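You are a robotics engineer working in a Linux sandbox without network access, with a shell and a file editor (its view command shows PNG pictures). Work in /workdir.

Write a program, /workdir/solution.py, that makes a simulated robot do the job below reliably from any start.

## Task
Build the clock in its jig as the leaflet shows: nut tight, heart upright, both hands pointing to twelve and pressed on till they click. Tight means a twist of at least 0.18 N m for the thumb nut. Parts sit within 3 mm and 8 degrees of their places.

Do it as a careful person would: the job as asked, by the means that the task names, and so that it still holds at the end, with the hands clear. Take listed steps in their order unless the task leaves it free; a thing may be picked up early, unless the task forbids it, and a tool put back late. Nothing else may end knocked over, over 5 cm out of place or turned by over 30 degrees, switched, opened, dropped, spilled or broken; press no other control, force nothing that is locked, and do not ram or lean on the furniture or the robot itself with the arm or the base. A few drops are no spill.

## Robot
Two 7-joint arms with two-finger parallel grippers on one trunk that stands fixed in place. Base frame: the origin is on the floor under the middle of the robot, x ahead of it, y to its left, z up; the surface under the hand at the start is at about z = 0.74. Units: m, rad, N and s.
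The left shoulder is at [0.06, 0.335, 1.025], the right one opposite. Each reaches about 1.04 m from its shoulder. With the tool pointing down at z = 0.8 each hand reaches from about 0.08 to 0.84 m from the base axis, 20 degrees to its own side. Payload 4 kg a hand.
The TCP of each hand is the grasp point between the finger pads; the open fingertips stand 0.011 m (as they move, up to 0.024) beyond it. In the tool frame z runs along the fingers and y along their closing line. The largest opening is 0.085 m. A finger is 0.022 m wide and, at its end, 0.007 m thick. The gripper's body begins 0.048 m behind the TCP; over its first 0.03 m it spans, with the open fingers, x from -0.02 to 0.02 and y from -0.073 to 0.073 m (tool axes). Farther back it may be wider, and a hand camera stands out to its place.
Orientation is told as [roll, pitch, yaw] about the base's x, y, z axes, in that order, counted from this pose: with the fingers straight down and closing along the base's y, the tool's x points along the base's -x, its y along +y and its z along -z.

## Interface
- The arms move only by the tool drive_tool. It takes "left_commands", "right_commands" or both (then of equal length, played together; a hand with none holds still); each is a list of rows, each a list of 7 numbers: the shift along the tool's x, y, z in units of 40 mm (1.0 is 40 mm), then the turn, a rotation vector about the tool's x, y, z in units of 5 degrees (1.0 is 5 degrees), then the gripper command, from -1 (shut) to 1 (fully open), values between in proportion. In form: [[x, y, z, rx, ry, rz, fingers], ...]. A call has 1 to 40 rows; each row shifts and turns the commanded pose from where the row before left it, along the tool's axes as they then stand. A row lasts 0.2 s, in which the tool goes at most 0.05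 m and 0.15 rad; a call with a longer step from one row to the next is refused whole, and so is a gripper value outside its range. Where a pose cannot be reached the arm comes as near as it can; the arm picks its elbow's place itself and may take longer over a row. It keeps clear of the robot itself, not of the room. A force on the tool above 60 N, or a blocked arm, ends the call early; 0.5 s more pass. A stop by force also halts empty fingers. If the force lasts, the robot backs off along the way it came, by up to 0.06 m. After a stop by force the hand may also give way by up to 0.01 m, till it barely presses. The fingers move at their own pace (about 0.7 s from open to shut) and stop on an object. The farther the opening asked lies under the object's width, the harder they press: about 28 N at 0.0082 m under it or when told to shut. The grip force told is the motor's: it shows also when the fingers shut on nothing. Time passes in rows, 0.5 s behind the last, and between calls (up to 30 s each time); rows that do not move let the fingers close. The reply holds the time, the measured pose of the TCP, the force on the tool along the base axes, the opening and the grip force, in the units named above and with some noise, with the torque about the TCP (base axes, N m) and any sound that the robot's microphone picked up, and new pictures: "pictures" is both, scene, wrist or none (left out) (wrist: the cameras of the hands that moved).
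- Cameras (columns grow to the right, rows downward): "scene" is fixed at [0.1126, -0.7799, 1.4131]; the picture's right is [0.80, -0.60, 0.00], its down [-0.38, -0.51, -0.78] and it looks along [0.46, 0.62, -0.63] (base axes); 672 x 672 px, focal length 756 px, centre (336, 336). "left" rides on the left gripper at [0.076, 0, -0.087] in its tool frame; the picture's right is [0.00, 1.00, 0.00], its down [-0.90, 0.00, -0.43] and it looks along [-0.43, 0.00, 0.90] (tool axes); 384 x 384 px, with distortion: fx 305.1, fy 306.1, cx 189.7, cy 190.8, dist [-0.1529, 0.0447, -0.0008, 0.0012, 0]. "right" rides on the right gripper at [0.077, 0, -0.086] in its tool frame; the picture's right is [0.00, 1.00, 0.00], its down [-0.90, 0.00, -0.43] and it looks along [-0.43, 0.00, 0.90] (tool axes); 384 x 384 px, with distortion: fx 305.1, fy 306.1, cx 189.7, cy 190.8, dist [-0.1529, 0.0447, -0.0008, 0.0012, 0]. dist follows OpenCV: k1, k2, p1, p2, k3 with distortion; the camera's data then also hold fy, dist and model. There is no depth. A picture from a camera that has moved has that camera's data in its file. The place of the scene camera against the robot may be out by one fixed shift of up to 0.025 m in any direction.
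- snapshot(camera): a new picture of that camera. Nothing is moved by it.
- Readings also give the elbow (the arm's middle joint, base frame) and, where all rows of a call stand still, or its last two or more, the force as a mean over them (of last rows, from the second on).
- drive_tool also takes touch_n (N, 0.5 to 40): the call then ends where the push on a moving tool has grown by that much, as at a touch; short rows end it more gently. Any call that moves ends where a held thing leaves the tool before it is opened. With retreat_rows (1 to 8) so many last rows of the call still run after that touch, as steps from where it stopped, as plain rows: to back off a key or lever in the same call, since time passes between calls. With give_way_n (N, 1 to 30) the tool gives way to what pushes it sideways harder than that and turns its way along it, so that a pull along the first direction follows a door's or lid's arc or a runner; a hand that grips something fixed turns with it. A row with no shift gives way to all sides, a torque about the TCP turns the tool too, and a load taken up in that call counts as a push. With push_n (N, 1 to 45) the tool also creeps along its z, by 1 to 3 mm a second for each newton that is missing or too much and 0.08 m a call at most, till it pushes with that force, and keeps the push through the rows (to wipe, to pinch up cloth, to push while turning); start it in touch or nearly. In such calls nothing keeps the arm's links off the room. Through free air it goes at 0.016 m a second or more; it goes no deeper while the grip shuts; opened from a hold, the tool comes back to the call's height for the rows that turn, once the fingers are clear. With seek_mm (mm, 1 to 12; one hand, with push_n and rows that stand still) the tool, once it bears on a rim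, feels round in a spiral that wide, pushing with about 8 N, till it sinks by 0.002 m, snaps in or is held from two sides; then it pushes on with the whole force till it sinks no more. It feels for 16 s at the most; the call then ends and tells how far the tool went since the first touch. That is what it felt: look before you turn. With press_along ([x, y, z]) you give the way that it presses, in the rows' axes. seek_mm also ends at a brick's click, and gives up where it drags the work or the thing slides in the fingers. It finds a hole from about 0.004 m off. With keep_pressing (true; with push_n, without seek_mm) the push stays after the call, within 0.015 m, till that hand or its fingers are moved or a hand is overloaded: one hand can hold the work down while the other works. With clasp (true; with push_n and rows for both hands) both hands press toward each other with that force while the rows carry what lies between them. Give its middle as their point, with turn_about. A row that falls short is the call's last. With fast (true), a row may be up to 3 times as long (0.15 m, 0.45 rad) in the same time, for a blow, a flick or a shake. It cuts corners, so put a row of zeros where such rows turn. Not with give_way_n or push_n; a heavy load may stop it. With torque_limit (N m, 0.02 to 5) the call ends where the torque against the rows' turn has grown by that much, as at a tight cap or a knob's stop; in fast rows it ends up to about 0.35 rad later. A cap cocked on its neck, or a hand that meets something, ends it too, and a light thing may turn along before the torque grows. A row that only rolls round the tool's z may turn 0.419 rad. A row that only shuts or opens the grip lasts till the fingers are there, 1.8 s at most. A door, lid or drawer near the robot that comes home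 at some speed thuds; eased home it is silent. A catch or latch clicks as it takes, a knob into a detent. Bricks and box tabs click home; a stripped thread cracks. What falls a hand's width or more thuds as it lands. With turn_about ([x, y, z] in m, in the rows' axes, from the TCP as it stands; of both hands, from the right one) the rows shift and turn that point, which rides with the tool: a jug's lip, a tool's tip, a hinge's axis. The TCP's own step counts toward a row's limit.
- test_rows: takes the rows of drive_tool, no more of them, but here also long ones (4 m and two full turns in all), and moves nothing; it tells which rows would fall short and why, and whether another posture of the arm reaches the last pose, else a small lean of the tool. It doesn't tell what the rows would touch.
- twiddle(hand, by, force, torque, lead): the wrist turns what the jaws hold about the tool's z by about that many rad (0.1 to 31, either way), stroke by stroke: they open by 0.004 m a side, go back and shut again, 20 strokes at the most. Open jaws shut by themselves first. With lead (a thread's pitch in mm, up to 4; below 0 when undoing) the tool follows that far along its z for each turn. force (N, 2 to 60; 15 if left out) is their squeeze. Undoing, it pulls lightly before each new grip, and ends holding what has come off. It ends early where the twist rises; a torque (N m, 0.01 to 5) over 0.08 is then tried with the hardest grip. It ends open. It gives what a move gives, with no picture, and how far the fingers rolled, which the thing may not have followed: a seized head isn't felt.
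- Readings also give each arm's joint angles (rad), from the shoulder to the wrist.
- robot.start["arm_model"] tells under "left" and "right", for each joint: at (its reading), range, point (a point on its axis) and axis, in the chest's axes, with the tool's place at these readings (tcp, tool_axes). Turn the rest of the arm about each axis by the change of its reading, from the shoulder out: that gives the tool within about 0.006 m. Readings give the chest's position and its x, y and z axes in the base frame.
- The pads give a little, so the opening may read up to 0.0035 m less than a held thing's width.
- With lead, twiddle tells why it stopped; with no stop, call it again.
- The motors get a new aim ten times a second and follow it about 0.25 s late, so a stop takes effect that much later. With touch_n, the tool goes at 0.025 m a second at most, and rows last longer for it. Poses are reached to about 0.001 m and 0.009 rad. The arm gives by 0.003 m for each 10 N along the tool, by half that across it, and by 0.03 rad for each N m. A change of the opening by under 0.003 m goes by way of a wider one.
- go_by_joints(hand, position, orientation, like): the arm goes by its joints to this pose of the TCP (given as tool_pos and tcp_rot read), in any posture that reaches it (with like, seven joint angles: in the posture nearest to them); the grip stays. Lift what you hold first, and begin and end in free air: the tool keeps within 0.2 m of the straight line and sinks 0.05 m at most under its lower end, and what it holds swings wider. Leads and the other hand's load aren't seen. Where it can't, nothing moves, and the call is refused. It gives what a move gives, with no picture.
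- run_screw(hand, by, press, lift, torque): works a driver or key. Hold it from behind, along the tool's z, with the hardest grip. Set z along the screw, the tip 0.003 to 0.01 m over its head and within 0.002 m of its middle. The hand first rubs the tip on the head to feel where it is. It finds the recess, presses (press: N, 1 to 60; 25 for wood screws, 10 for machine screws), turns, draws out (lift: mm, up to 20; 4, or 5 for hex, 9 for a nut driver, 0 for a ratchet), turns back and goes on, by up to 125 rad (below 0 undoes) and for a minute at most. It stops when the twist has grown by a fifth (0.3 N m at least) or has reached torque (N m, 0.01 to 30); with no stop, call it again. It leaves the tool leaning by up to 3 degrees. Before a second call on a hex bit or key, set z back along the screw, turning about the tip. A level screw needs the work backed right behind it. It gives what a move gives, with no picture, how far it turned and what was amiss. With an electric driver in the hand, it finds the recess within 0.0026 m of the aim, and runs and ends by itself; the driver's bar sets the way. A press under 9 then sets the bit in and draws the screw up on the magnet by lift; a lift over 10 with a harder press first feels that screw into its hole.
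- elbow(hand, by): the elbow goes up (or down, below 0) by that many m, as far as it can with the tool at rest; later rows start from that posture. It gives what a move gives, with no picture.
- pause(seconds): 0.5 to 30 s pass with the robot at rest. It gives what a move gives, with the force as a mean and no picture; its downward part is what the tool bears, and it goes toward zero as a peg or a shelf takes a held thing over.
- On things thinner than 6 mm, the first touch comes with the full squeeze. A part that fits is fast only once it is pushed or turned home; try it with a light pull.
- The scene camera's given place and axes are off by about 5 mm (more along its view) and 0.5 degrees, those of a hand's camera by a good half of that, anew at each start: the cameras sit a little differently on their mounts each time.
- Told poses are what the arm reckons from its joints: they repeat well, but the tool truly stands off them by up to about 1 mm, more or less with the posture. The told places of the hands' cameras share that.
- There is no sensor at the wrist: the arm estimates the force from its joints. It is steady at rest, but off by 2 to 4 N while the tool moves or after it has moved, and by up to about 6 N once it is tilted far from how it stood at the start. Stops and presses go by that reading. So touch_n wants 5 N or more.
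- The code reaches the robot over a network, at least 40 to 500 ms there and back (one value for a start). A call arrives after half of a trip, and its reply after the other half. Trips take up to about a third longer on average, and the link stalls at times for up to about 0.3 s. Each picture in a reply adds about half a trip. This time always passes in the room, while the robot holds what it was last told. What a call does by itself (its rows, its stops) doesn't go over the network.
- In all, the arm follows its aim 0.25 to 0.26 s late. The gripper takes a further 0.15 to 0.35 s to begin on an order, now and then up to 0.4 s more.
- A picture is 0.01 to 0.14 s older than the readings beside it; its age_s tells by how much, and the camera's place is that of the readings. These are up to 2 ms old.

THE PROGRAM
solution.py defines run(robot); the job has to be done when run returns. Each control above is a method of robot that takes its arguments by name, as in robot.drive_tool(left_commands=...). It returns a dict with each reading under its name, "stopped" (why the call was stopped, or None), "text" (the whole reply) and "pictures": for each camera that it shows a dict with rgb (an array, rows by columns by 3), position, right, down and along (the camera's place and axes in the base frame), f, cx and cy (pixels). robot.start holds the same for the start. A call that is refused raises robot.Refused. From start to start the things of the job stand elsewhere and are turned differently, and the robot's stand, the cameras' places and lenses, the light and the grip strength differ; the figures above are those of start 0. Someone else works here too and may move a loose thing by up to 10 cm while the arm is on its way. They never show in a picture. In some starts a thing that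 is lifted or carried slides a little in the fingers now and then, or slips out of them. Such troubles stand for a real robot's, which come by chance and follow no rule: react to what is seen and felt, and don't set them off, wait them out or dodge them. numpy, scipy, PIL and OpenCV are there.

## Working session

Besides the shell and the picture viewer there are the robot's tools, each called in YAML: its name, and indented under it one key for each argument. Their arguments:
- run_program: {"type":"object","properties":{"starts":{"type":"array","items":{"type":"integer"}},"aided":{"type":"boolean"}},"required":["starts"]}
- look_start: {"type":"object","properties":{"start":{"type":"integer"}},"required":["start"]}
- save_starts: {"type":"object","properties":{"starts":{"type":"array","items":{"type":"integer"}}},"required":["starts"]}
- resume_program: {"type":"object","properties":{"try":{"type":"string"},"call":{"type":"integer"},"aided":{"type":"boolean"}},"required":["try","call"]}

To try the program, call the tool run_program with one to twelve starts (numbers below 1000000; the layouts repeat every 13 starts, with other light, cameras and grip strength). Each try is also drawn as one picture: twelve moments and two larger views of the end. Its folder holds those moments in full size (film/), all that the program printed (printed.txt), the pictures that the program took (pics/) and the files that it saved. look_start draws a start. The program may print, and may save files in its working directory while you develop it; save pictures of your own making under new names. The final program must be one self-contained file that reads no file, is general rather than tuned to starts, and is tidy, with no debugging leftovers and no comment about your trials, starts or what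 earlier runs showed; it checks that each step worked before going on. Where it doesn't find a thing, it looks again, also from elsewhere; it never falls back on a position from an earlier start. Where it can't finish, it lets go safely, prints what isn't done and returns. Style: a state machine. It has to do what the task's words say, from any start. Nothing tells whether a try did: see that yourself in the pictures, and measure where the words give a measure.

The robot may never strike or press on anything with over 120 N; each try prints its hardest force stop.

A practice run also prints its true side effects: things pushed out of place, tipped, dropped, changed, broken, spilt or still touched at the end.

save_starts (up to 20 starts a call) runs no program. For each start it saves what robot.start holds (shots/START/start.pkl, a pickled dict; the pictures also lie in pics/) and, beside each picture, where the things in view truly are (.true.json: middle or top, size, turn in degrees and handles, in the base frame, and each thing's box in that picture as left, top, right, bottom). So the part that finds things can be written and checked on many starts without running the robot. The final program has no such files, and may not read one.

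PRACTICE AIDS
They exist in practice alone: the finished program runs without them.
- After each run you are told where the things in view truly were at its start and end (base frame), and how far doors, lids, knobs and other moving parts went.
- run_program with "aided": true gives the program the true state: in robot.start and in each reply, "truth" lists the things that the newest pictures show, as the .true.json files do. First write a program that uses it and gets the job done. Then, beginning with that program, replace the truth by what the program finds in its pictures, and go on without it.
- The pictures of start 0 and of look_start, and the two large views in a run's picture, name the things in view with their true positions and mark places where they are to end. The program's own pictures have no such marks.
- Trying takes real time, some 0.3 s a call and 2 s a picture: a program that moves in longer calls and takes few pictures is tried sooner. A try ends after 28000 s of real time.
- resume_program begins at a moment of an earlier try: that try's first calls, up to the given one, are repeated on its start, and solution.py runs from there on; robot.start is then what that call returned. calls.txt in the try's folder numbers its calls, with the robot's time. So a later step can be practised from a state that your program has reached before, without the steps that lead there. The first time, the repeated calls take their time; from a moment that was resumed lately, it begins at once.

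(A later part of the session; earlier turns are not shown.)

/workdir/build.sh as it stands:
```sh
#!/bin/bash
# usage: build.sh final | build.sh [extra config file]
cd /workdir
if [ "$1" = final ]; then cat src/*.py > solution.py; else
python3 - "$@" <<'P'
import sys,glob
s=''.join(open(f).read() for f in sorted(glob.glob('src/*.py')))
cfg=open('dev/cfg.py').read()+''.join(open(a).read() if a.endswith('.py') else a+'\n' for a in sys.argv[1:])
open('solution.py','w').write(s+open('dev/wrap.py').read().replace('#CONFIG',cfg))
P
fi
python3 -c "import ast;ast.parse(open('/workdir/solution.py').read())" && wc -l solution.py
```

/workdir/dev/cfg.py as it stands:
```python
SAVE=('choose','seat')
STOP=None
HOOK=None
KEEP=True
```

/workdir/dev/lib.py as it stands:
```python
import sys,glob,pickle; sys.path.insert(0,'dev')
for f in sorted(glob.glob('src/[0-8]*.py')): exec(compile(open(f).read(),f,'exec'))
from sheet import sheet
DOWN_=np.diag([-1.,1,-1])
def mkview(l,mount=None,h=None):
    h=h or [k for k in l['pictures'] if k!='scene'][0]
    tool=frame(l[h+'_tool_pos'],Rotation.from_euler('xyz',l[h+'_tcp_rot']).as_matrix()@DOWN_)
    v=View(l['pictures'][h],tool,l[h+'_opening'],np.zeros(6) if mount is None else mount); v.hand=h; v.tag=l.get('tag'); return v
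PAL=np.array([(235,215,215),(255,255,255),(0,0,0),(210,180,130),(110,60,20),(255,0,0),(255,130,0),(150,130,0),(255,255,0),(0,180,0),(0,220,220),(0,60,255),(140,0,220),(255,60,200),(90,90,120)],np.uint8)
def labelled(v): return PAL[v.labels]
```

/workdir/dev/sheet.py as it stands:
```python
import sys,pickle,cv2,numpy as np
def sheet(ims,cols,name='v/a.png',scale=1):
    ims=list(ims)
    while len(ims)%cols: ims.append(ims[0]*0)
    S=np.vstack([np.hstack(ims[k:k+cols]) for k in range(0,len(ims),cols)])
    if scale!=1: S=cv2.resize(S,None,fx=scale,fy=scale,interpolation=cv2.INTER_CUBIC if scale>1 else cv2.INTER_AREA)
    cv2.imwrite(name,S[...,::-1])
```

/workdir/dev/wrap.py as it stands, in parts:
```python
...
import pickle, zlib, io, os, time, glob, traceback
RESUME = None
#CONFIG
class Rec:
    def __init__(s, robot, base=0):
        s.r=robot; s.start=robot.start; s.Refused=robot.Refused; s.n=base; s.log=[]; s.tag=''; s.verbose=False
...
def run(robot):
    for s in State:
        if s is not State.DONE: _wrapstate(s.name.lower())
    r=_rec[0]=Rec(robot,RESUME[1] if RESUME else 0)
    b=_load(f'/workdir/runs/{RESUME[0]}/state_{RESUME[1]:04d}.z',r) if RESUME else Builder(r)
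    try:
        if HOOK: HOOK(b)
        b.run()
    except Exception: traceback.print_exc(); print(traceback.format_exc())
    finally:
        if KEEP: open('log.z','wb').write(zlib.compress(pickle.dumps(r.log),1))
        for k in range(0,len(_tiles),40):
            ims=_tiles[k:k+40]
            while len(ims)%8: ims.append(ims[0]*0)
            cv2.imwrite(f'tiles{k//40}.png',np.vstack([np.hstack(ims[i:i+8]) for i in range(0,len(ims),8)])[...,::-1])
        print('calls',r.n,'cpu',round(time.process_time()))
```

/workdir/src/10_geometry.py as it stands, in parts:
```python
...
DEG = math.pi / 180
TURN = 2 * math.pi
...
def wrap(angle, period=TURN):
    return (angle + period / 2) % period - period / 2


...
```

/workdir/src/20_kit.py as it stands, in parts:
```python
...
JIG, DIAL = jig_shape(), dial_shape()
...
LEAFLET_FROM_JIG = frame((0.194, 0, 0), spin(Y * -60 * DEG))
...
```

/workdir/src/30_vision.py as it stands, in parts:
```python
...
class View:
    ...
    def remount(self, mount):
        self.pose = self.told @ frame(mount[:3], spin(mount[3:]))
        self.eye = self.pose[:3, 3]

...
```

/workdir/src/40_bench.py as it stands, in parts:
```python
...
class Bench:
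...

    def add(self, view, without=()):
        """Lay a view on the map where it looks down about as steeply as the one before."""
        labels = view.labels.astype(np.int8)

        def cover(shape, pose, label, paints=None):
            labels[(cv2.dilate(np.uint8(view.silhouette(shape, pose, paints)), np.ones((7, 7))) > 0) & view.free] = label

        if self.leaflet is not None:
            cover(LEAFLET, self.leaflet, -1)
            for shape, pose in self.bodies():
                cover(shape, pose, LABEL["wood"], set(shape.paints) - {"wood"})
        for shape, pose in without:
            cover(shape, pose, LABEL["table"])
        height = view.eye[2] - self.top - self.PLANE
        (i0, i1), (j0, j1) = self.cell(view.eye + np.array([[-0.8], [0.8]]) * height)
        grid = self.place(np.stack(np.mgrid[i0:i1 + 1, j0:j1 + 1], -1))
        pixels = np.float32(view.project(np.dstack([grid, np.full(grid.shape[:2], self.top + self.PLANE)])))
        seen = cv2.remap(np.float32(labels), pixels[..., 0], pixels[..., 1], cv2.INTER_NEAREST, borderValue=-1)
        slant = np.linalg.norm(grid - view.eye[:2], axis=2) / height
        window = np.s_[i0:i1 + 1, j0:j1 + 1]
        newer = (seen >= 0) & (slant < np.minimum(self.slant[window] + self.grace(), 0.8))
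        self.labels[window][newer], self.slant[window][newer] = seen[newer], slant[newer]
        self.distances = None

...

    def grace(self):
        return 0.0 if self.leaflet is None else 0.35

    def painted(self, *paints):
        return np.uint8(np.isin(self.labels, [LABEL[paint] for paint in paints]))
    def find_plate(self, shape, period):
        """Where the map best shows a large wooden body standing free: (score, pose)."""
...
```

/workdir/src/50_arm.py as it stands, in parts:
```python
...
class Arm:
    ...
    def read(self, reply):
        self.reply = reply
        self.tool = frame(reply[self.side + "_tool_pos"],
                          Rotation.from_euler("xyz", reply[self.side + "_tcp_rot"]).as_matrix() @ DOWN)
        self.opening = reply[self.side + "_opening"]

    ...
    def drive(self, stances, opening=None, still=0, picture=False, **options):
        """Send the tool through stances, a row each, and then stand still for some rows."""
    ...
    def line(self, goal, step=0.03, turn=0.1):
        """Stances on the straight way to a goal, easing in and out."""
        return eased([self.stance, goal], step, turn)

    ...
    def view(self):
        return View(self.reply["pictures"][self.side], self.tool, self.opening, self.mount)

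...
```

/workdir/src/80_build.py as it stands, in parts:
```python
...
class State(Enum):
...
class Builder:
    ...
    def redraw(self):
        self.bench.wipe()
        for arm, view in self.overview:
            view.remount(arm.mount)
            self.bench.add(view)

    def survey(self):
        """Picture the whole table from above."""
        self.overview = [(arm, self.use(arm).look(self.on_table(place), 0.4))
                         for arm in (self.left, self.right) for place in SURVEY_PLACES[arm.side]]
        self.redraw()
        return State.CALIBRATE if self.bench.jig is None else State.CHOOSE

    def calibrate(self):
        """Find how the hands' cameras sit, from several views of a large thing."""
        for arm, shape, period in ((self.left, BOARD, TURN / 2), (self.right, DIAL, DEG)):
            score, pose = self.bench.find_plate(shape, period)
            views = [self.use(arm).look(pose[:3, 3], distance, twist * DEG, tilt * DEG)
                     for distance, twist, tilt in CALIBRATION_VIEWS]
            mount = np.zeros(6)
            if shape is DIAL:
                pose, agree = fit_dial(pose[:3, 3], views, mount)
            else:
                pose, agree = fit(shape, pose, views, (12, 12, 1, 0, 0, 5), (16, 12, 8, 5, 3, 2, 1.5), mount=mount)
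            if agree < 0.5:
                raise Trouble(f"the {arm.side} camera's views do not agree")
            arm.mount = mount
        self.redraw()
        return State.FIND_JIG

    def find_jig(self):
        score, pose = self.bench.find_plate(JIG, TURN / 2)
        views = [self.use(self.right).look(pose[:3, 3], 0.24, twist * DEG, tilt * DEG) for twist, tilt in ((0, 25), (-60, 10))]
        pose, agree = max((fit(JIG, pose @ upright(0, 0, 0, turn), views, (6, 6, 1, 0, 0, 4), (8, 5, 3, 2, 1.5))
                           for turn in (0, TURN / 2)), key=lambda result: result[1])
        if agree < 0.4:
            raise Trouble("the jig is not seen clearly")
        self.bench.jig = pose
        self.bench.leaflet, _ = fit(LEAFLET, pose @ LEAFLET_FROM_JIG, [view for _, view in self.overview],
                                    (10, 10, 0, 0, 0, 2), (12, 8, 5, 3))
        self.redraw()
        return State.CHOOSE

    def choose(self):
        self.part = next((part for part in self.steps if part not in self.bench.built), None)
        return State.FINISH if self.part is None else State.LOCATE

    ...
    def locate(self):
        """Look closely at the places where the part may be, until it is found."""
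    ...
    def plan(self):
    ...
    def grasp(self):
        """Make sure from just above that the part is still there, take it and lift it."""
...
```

```bash
cd /workdir; python3 - <<'E'
p='src/80_build.py'; s=open(p).read()
s=s.replace('''        self.redraw()
        return State.CALIBRATE if self.bench.jig is None else State.CHOOSE
''','''        self.redraw()
        if self.right.calibrated:
            return State.CHOOSE
        self.bench.jig = self.bench.find_plate(JIG, TURN / 2)[1]
        self.bench.leaflet = self.bench.jig @ LEAFLET_FROM_JIG
        return State.CALIBRATE
''')
s=s.replace("            arm.mount = mount\n","            arm.mount, arm.calibrated = mount, True\n")
s=s.replace('''        score, pose = self.bench.find_plate(JIG, TURN / 2)
        views =''','''        pose = self.bench.jig
        views =''')
open(p,'w').write(s)
p='dev/wrap.py'; s=open(p).read()
s=s.replace("RESUME = None\n","RESUME = None\n_print=print; _out=[]\ndef print(*a): _out.append(' '.join(map(str,a)))\n")
s=s.replace("    except Exception: traceback.print_exc(); print(traceback.format_exc())","    except Exception: _print(traceback.format_exc()[-900:]); print(traceback.format_exc())")
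s=s.replace("        print('calls',r.n,'cpu',round(time.process_time()))","""        open('debug.txt','w').write('\\n'.join(_out)+'\\n')
        _print('\\n'.join([l[:150] for l in _out if not l.startswith(('#',' '))][-8:]))
        _print('calls',r.n,'cpu',round(time.process_time()),'built',len(b.bench.built))""")
open(p,'w').write(s)
p='src/40_bench.py'; s=open(p).read()
s=s.replace('''        newer = (seen >= 0) & (slant < np.minimum(self.slant[window] + self.grace(), 0.8))''','''        newer = (seen >= 0) & (slant < np.minimum(self.slant[window] + grace, 0.8))''')
s=s.replace('''    def grace(self):
        return 0.0 if self.leaflet is None else 0.35

''','')
s=s.replace('def add(self, view, without=()):','def add(self, view, without=(), grace=0.35):')
open(p,'w').write(s)
p='src/80_build.py'; s=open(p).read()
s=s.replace('''            view.remount(arm.mount)
            self.bench.add(view)''','''            view.remount(arm.mount)
            self.bench.add(view, grace=0)''')
open(p,'w').write(s)
E
./build.sh "STOP=lambda b,n: n=='locate' and b.part.name=='square peg at 6'"
```

```text
1519 solution.py
```

run_program:
  starts: [0]
  aided: true

```text
start 0: the program ran to its end; ended at 219 s after 62 calls; force stops 0; side effects: none; picture: runs/008_start0/film.png
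truly, at the start (base frame, m): clock movement middle [0.561, -0.002, 0.771], turned 104.0 degrees; clock dial middle [0.47, -0.441, 0.749], turned -49.0 degrees; round peg middle [0.562, -0.085, 0.752], turned -36.0 degrees; heart peg middle [0.72, -0.066, 0.751], turned 53.0 degrees; round peg middle [0.434, -0.01, 0.752], turned 89.0 degrees; round peg middle [0.764, -0.164, 0.752], turned 92.0 degrees; square peg middle [0.452, -0.089, 0.751], turned 17.0 degrees; round peg middle [0.426, -0.154, 0.752], turned -28.0 degrees; round peg middle [0.481, -0.232, 0.752], turned 155.0 degrees; square peg middle [0.729, 0.058, 0.751], turned 152.0 degrees; round peg middle [0.84, 0.157, 0.752], turned 34.0 degrees; square peg middle [0.475, -0.159, 0.751], turned 112.0 degrees; round peg middle [0.463, 0.131, 0.752], turned -82.0 degrees; round peg middle [0.471, 0.217, 0.752], turned 50.0 degrees; thumb nut middle [0.771, -0.066, 0.744], turned -46.0 degrees; hour hand middle [0.862, 0.073, 0.745], turned -119.0 degrees
truly, at the end (base frame, m): clock dial middle [0.615, -0.18, 0.78], turned -75.0 degrees; round peg middle [0.562, -0.085, 0.752], turned -36.0 degrees; round peg middle [0.434, -0.01, 0.752], turned 89.0 degrees; round peg middle [0.764, -0.164, 0.752], turned 92.0 degrees; square peg middle [0.452, -0.089, 0.751], turned 17.0 degrees; round peg middle [0.426, -0.154, 0.752], turned -28.0 degrees; round peg middle [0.481, -0.232, 0.752], turned 155.0 degrees; square peg middle [0.475, -0.159, 0.751], turned 112.0 degrees; round peg middle [0.463, 0.131, 0.752], turned -82.0 degrees; round peg middle [0.471, 0.217, 0.752], turned 50.0 degrees; thumb nut middle [0.492, -0.422, 0.744], turned -65.0 degrees; minute hand middle [0.688, -0.287, 0.746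], turned 82.0 degrees
SET_DOWN: the right arm stopped on its way: stopped in row 22 (right hand): the held thing left the tool; the commanded pose is now the measured one
calls 62 cpu 8 built 2
```

```bash
cd /workdir; cat runs/008_start0/debug.txt; ls runs/008_start0; cat runs/008_start0/printed.txt | tail -5
```

```text
#0 t0 survey 
#10 t35.2 calibrate 
   #15 fit BOARD (630.0,151.4,741.4 yaw0.0 lean0.0) ag 0.76 d[-2.   1.4  1.4] w[ 0.  0. -2.] mount[-1.4  0.8  8.4 -2.3 -4.1 -1.5]
   #20 fit PLAIN_DIAL (470.0,-441.8,740.0 yaw0.0 lean0.0) ag 0.99 d[-6.   4.2  0. ] w[0. 0. 0.] mount[-2.2  3.6 -4.5 -5.2  1.7  5.4]
   #20 fit DIAL (470.0,-441.8,740.0 yaw40.6 lean0.0) ag 0.99 d[-0.  0.  0.] w[ 0.   0.  -0.4] mount[-2.2  3.9 -4.6 -4.3  1.5  5.8]
#20 t78.3 find_jig 
   #22 fit JIG (614.9,-181.1,739.7 yaw-0.3 lean0.0) ag 0.85 d[-5.1 -3.1 -0.3] w[ 0.   0.  -2.3]
   #22 fit JIG (614.9,-181.1,739.7 yaw179.7 lean0.0) ag 0.81 d[-5.1 -3.1 -0.3] w[ 0.   0.  -2.3]
   #22 fit LEAFLET (808.6,-193.2,739.7 yaw0.3 lean60.0) ag 0.60 d[ -0.3 -11.2   0. ] w[-0.  -0.   0.5]
#22 t84.8 locate movement
   #25 search movement (568.9,-0.7,740.1 yaw-166.8 lean0.0) iou 0.88 ag 0.89 paint black 0.4s
#25 t96.6 plan movement
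   cost 1.63 left grasp[572.4,0.1,766.8,193,-12] put[611.2,-181.0,776.4,-0,-12] w56.0 op65.0 final True 0.1s
#25 t96.6 grasp movement
   #27 fit MOVEMENT (569.2,1.5,739.4 yaw-166.5 lean0.0) ag 0.78 d[ 0.4  2.2 -0.7] w[ 0.  -0.   0.3]
   opening 56.0 tool-put 
#30 t114.9 align movement
   #31 fit MOVEMENT (616.4,-179.9,815.9 yaw-1.1 lean4.2) ag 0.28 d[-1.5  1.5 -2.8] w[ 0.  -4.3  0.8]
   #31 fit JIG (613.9,-179.1,739.3 yaw-0.0 lean0.0) ag 0.76 d[-1.   1.9 -0.4] w[0.  0.  0.3]
#32 t124.6 seat movement
   #33 t128.7 drive_tool {'touch_n': 6} [ 611.7 -182.   793. ] F [-2.2, 0.7, 1.7] op 0.056 left joints allow a turn about the tool's z of: [0.698, -5.411] | stopped in row 15 (left hand): the force on the tool changed by as much as was asked; the commanded pose now lies on the row's line, as far along as the tool got
   #34 t134.2 drive_tool {'push_n': 10, 'seek_mm': 4} [ 611.1 -179.5  784.9] F [-2.4, 1.6, 1.4] op 0.056 left joints allow a turn about the tool's z of: [0.698, -5.411] | the left tool went since the first touch: [-0.0007, 0.0026, -0.0077] | stopped in row 4 (left hand): it sank and bears again, or is held from two sides; the commanded pose is now the measured one
   #35 t135.8 drive_tool {'push_n': 8} [ 611.3 -179.5  784.6] F [-3.7, 1.3, 7.8] op 0.056 left joints allow a turn about the tool's z of: [0.698, -5.411]
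   opening 56.0 tool-put [ 0.1  1.1 10.9]
#35 t135.8 check movement
   #39 fit MOVEMENT (613.7,-178.1,748.6 yaw-0.2 lean0.0) ag 0.84 d[-1.2  2.9 -1.1] w[0. 0. 0.]
#39 t148.4 locate dial
   #41 fit PLAIN_DIAL (469.8,-439.8,738.6 yaw0.0 lean0.0) ag 0.90 d[-2.2  2.2 -1.4] w[0. 0. 0.]
   #41 fit DIAL (469.8,-439.8,738.5 yaw40.9 lean0.0) ag 0.91 d[-0.  -0.  -0.1] w[ 0.   0.  -0.1]
#41 t154.6 plan dial
   cost 0.54 right grasp[469.8,-439.8,772.7,-195,0] put[613.7,-178.1,800.2,-233,0] w42.0 op51.0 final True 0.1s
#41 t154.6 grasp dial
   #43 fit DIAL (470.0,-441.6,739.8 yaw40.5 lean0.0) ag 0.95 d[ 0.2 -1.8  1.4] w[ 0.   0.  -0.4]
   opening 40.1 tool-put 
#46 t170.4 align dial
   #47 fit DIAL (611.9,-177.9,818.2 yaw3.9 lean0.9) ag 0.44 d[-0.4  0.6  0.2] w[-0.2 -0.8 -0.9]
#48 t175.6 seat dial
   #49 t177.8 drive_tool {'touch_n': 6} [ 612.3 -176.8  840.8] F [0.4, -0.7, 1.4] op 0.0376 right joints allow a turn about the tool's z of: [2.443, -4.887] | stopped in row 6 (right hand): the force on the tool changed by as much as was asked; the commanded pose now lies on the row's line, as far along as the tool got
   #50 t182.3 drive_tool {'push_n': 10, 'seek_mm': 4} [ 611.6 -178.6  829.9] F [-0.6, 0.7, 1.0] op 0.0376 right joints allow a turn about the tool's z of: [2.443, -4.887] | the right tool went since the first touch: [-0.0006, -0.002, -0.0107] | stopped in row 4 (right hand): it sank and bears again, or is held from two sides; the commanded pose is now the measured one
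   #51 t183.9 drive_tool {'push_n': 8} [ 611.8 -178.6  829.8] F [-2.1, 1.0, 5.6] op 0.0376 right joints allow a turn about the tool's z of: [2.443, -4.887]
   opening 37.6 tool-put [-1.7 -1.7 29.8]
#51 t183.9 check dial
   #55 fit DIAL (613.8,-180.3,767.0 yaw4.8 lean0.0) ag 0.24 d[ 0.1 -2.1  1. ] w[0.  0.  1.4]
#55 t195.3 locate thumb nut
   #57 search thumb nut (771.2,-67.0,740.5 yaw7.2 lean0.0) iou 0.80 ag 0.98 paint brass 0.3s
#57 t202.8 plan thumb nut
   cost 1.28 right grasp[766.7,-68.8,767.8,-158,12] put[445.2,-470.0,767.3,-180,12] w25.1 op34.1 final False 0.2s
#57 t202.8 grasp thumb nut
   #58 fit NUT (771.2,-66.7,740.5 yaw10.1 lean0.0) ag 0.83 d[ 0.   0.3 -0. ] w[0.  0.  2.9]
   opening 23.2 tool-put 
#61 t213.5 set_down thumb nut
   #62 t218.9 drive_tool {} [ 447.7 -471.9  807.8] F [-0.3, 1.5, 1.3] op 0.0 right joints allow a turn about the tool's z of: [4.712, -3.84] | stopped in row 22 (right hand): the held thing left the tool; the commanded pose is now the measured one
SET_DOWN: the right arm stopped on its way: stopped in row 22 (right hand): the held thing left the tool; the commanded pose is now the measured one
#62 t218.9 recover thumb nut
calls.txt
debug.txt
film
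film.png
log.z
pics
printed.txt
solution.py
state_0022.z
state_0032.z
state_0039.z
state_0048.z
state_0055.z
tiles0.png
SET_DOWN: the right arm stopped on its way: stopped in row 22 (right hand): the held thing left the tool; the commanded pose is now the measured one
calls 62 cpu 8 built 2
```

View /workdir/runs/008_start0/tiles0.png

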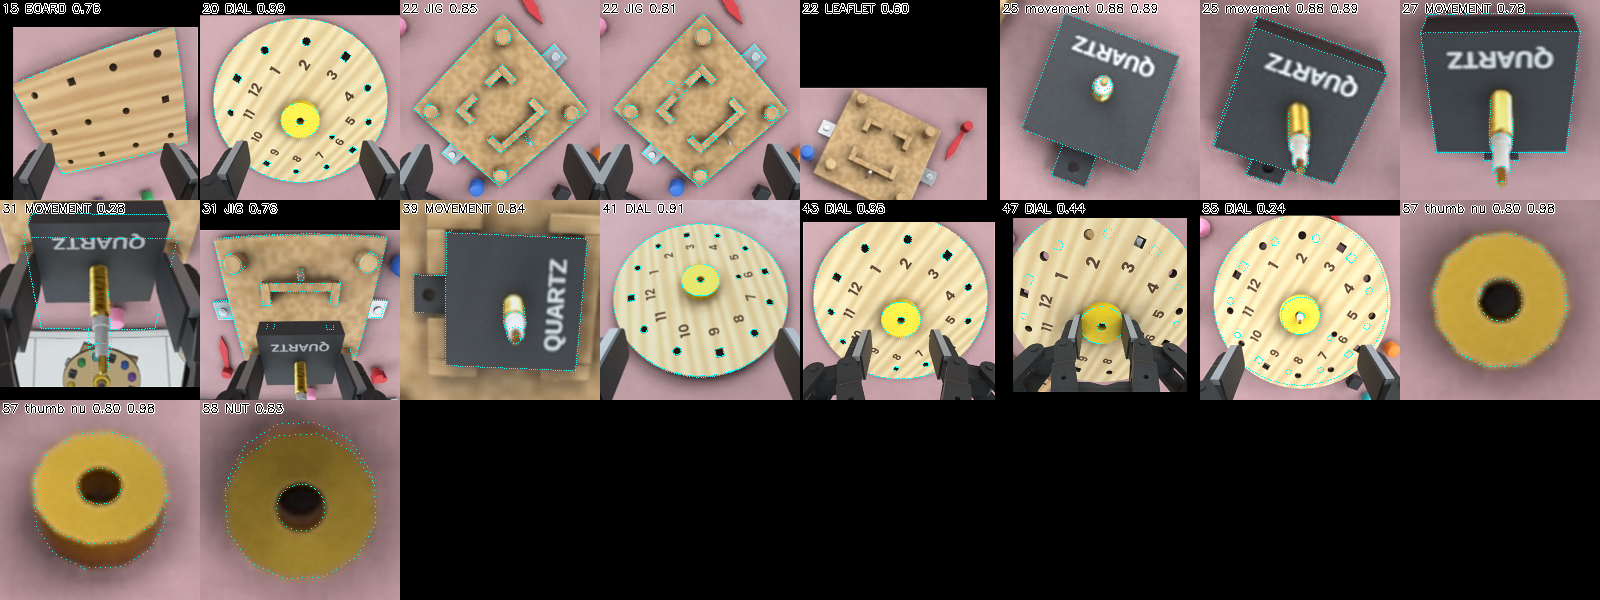

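```bash
cd /workdir; cat >> dev/lib.py <<'E'
import zlib
def loadlog(run): return pickle.loads(zlib.decompress(open(f'runs/{run}/log.z','rb').read()))
def pics(run,ns,cols=4,scale=1):
    L={l['n']:l for l in loadlog(run)}
    ims=[]
    for n in ns:
        im=[p['rgb'] for k,p in L[n]['pictures'].items() if k!='scene'][0].copy(); cv2.putText(im,f"{n} {L[n]['tag']}",(3,14),0,0.5,(0,0,0),2); cv2.putText(im,f"{n} {L[n]['tag']}",(3,14),0,0.5,(255,255,255),1); ims.append(im)
    sheet(ims,cols,scale=scale)
E
cat > dev/p.py <<'E'
exec(open('dev/lib.py').read())
pics(sys.argv[1],list(map(int,sys.argv[2:])))
E
python3 - <<'E'
exec(open('dev/lib.py').read())
L=loadlog('008_start0'); print([(l['n'],l['tag']) for l in L][18:])
for l in L:
    if l['n'] in (27,31,37,43,47,53): print(l['n'],[ (t['name'],t['centre'],t['yaw'],t['tilt']) for t in (l['truth']['things'] if isinstance(l['truth'],dict) else l['truth']) if t['name'].startswith('clock')], l['left_grip_force'],l['right_grip_force'])
E
python3 dev/p.py 008_start0 27 31 37 43 47 53 58 62; sed -n 25,62p runs/008_start0/calls.txt | cut -c1-170
```

```text
[(23, 'locate movement'), (24, 'locate movement'), (25, 'locate movement'), (27, 'grasp movement'), (31, 'align movement'), (37, 'check movement'), (38, 'check movement'), (39, 'check movement'), (40, 'locate dial'), (41, 'locate dial'), (43, 'grasp dial'), (47, 'align dial'), (53, 'check dial'), (54, 'check dial'), (55, 'check dial'), (56, 'locate thumb nut'), (57, 'locate thumb nut'), (58, 'grasp thumb nut'), (62, 'set_down thumb nut')]
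27 [('clock movement', [0.561, -0.002, 0.771], 104.0, 0), ('clock dial', [0.47, -0.441, 0.749], -49.0, 0)] 0.1 0.0
31 [('clock movement', [0.624, -0.181, 0.835], -91.0, 3), ('clock dial', [0.47, -0.441, 0.749], -49.0, 0)] 27.0 0.1
37 [('clock movement', [0.622, -0.179, 0.781], -90.0, 0), ('clock dial', [0.47, -0.441, 0.749], -49.0, 0)] 0.1 0.1
43 [('clock movement', [0.622, -0.179, 0.781], -90.0, 0), ('clock dial', [0.47, -0.441, 0.749], -49.0, 0)] 0.1 0.0
47 [('clock movement', [0.622, -0.179, 0.781], -90.0, 0), ('clock dial', [0.612, -0.177, 0.827], -75.0, 0)] 0.2 27.6
53 [('clock movement', [0.623, -0.18, 0.782], -90.0, 2), ('clock dial', [0.615, -0.18, 0.78], -75.0, 5)] 0.0 0.0
25 96.6 s drive_tool
26 101.6 s drive_tool
27 105.9 s drive_tool
28 110.5 s drive_tool
29 112.4 s drive_tool
30 114.9 s drive_tool
31 122.9 s drive_tool
32 124.6 s drive_tool
33 128.7 s drive_tool
34 134.2 s drive_tool
35 135.8 s drive_tool
36 137.6 s drive_tool
37 140.2 s drive_tool
38 145.5 s drive_tool
39 148.4 s drive_tool
40 151.8 s drive_tool
41 154.6 s drive_tool
42 160.7 s drive_tool
43 163.3 s drive_tool
44 166.6 s drive_tool
45 168.5 s drive_tool
46 170.4 s drive_tool
47 174.0 s drive_tool
48 175.6 s drive_tool
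49 177.8 s drive_tool
50 182.3 s drive_tool
51 183.9 s drive_tool
52 186.1 s drive_tool
53 188.4 s drive_tool
54 192.0 s drive_tool
55 195.3 s drive_tool
56 199.4 s drive_tool
57 202.8 s drive_tool
58 206.8 s drive_tool
59 210.4 s drive_tool
60 211.8 s drive_tool
61 213.5 s drive_tool
62 218.9 s drive_tool
```

View /workdir/v/a.png

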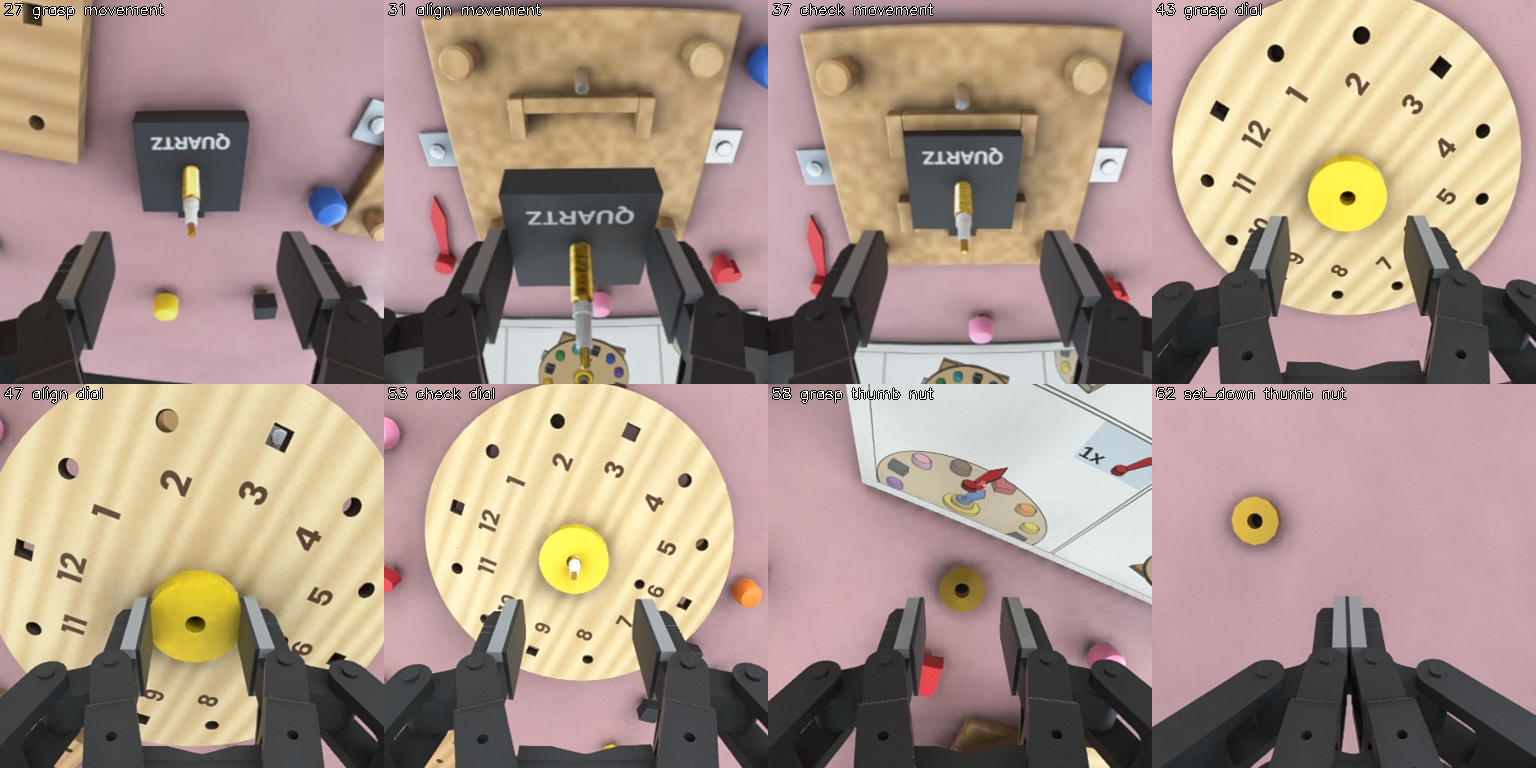

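```bash
cd /workdir; cat > dev/x1.py <<'E'
RESUME=('008_start0',22)
def tr(a,name):
    T=a.reply['truth']; T=T['things'] if isinstance(T,dict) else T
    for t in T:
        if t['name']==name: print('   truth',a.reply['time_s'],np.round((np.array(t['centre'])-a.tool[:3,3])@a.tool[:3,:3]*1e3,1),'yaw',round(t['yaw']-a.stance[3]/DEG),'tilt',t['tilt'],'open',a.opening,a.reply[a.side+'_grip_force'])
def HOOK(b):
    b.state=b.choose(); b.locate(); b.left.shyness=5; b.plan(); b.grasp(); a=b.move.arm
    n='clock movement'
    a.drive([],still=1,picture=True); tr(a,n)
    for k in range(2): a.drive([],still=20,picture=True); tr(a,n)
    s0=a.stance.copy()
    for k in range(10):
        a.drive(a.line(s0+np.array([-0.06,-0.1,0.03,0.6,0])*((k+1)%2),0.03),still=1,picture=True); tr(a,n)
    b.state=State.DONE
E
./build.sh dev/x1.py
```

```text
1532 solution.py
```

resume_program:
  try: "008_start0"
  call: 22
  aided: true

```text
start 0: the program ran to its end; ended at 152 s after 20 calls; force stops 0; side effects: none; picture: runs/009_start0/film.png
truly, at the start (base frame, m): clock movement middle [0.561, -0.002, 0.771], turned 104.0 degrees; clock dial middle [0.47, -0.441, 0.749], turned -49.0 degrees; round peg middle [0.562, -0.085, 0.752], turned -36.0 degrees; heart peg middle [0.72, -0.066, 0.751], turned 53.0 degrees; round peg middle [0.434, -0.01, 0.752], turned 89.0 degrees; round peg middle [0.764, -0.164, 0.752], turned 92.0 degrees; square peg middle [0.452, -0.089, 0.751], turned 17.0 degrees; round peg middle [0.426, -0.154, 0.752], turned -28.0 degrees; round peg middle [0.481, -0.232, 0.752], turned 155.0 degrees; square peg middle [0.729, 0.058, 0.751], turned 152.0 degrees; round peg middle [0.84, 0.157, 0.752], turned 34.0 degrees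; square peg middle [0.475, -0.159, 0.751], turned 112.0 degrees; round peg middle [0.463, 0.131, 0.752], turned -82.0 degrees; round peg middle [0.471, 0.217, 0.752], turned 50.0 degrees; thumb nut middle [0.771, -0.066, 0.744], turned -46.0 degrees; hour hand middle [0.862, 0.073, 0.745], turned -119.0 degrees
truly, at the end (base frame, m): clock movement middle [0.456, -0.035, 0.768], turned -84.0 degrees; clock dial middle [0.47, -0.441, 0.749], turned -49.0 degrees; round peg middle [0.562, -0.085, 0.752], turned -36.0 degrees; heart peg middle [0.72, -0.066, 0.751], turned 53.0 degrees; round peg middle [0.434, -0.01, 0.752], turned 89.0 degrees; round peg middle [0.764, -0.164, 0.752], turned 92.0 degrees; square peg middle [0.433, -0.082, 0.749], turned 35.0 degrees; round peg middle [0.426, -0.154, 0.752], turned -28.0 degrees; round peg middle [0.481, -0.232, 0.752], turned 155.0 degrees; square peg middle [0.729, 0.058, 0.751], turned 152.0 degrees; round peg middle [0.84, 0.157, 0.752], turned 34.0 degrees; square peg middle [0.475, -0.159, 0.751], turned 112.0 degrees; round peg middle [0.463, 0.131, 0.752], turned -82.0 degrees; round peg middle [0.471, 0.217, 0.752], turned 50.0 degrees; thumb nut middle [0.771, -0.066, 0.744], turned -46.0 degrees; hour hand middle [0.862, 0.073, 0.745], turned -119.0 degrees

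calls 42 cpu 2 built 0
```

```bash
cd /workdir; cat runs/$(ls runs | tail -1)/debug.txt | cut -c1-250
```

```text
#22 t0 locate movement
   #25 search movement (569.2,-0.8,740.4 yaw-166.8 lean0.0) iou 0.88 ag 0.88 paint black 0.5s
#25 t96.6 plan movement
   cost 1.71 right grasp[569.2,-0.8,765.2,13,0] put[614.9,-181.1,774.5,-180,-0] w56.0 op65.0 final True 0.1s
#25 t96.6 grasp movement
   #26 fit MOVEMENT (569.1,-0.7,740.5 yaw-166.8 lean0.0) ag 0.85 d[-0.1  0.1  0.1] w[ 0. -0.  0.]
   opening 56.0 tool-put 
   truth 112.7 [ 9.4  0.3 -6.2] yaw 90 tilt 0 open 0.056 27.5
   truth 117.6 [ 9.4  0.3 -6.2] yaw 90 tilt 0 open 0.056 27.5
   truth 122.6 [ 9.4  0.3 -6.2] yaw 90 tilt 0 open 0.056 27.8
   truth 125.5 [ 8.6 -0.5 -5.7] yaw 90 tilt 0 open 0.056 27.6
   truth 128.4 [ 9.5 -0.  -0.5] yaw 90 tilt 2 open 0.056 27.9
   truth 131.3 [ 9.4  0.5 -0. ] yaw 90 tilt 2 open 0.056 28.1
   truth 134.2 [9.4 0.1 0.1] yaw 90 tilt 2 open 0.056 27.4
   #37 t137.4 drive_tool {} [ 509.9 -101.   870.4] F [1.5, 0.8, -0.8] op 0.0097 right joints allow a turn about the tool's z of: [6.283, -0.349] | heard: thud | stopped in row 10 (right hand): the held thing left the tool; the commanded pose is now t
   truth 137.4 [-12.6  84.1 102.5] yaw 48 tilt 90 open 0.0097 1.5
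   truth 140.3 [117.3  -8.4  71.7] yaw -97 tilt 90 open 0.0 22.2
   truth 143.2 [-12.4  82.8 102.7] yaw -132 tilt 90 open 0.0 22.7
   truth 146.2 [117.6  -7.6  71.7] yaw -97 tilt 90 open 0.0 22.9
   truth 149.1 [-12.9  83.1 103.1] yaw -132 tilt 90 open 0.0 22.6
   truth 152.0 [117.2  -7.9  72. ] yaw -97 tilt 90 open 0.0 23.0
```

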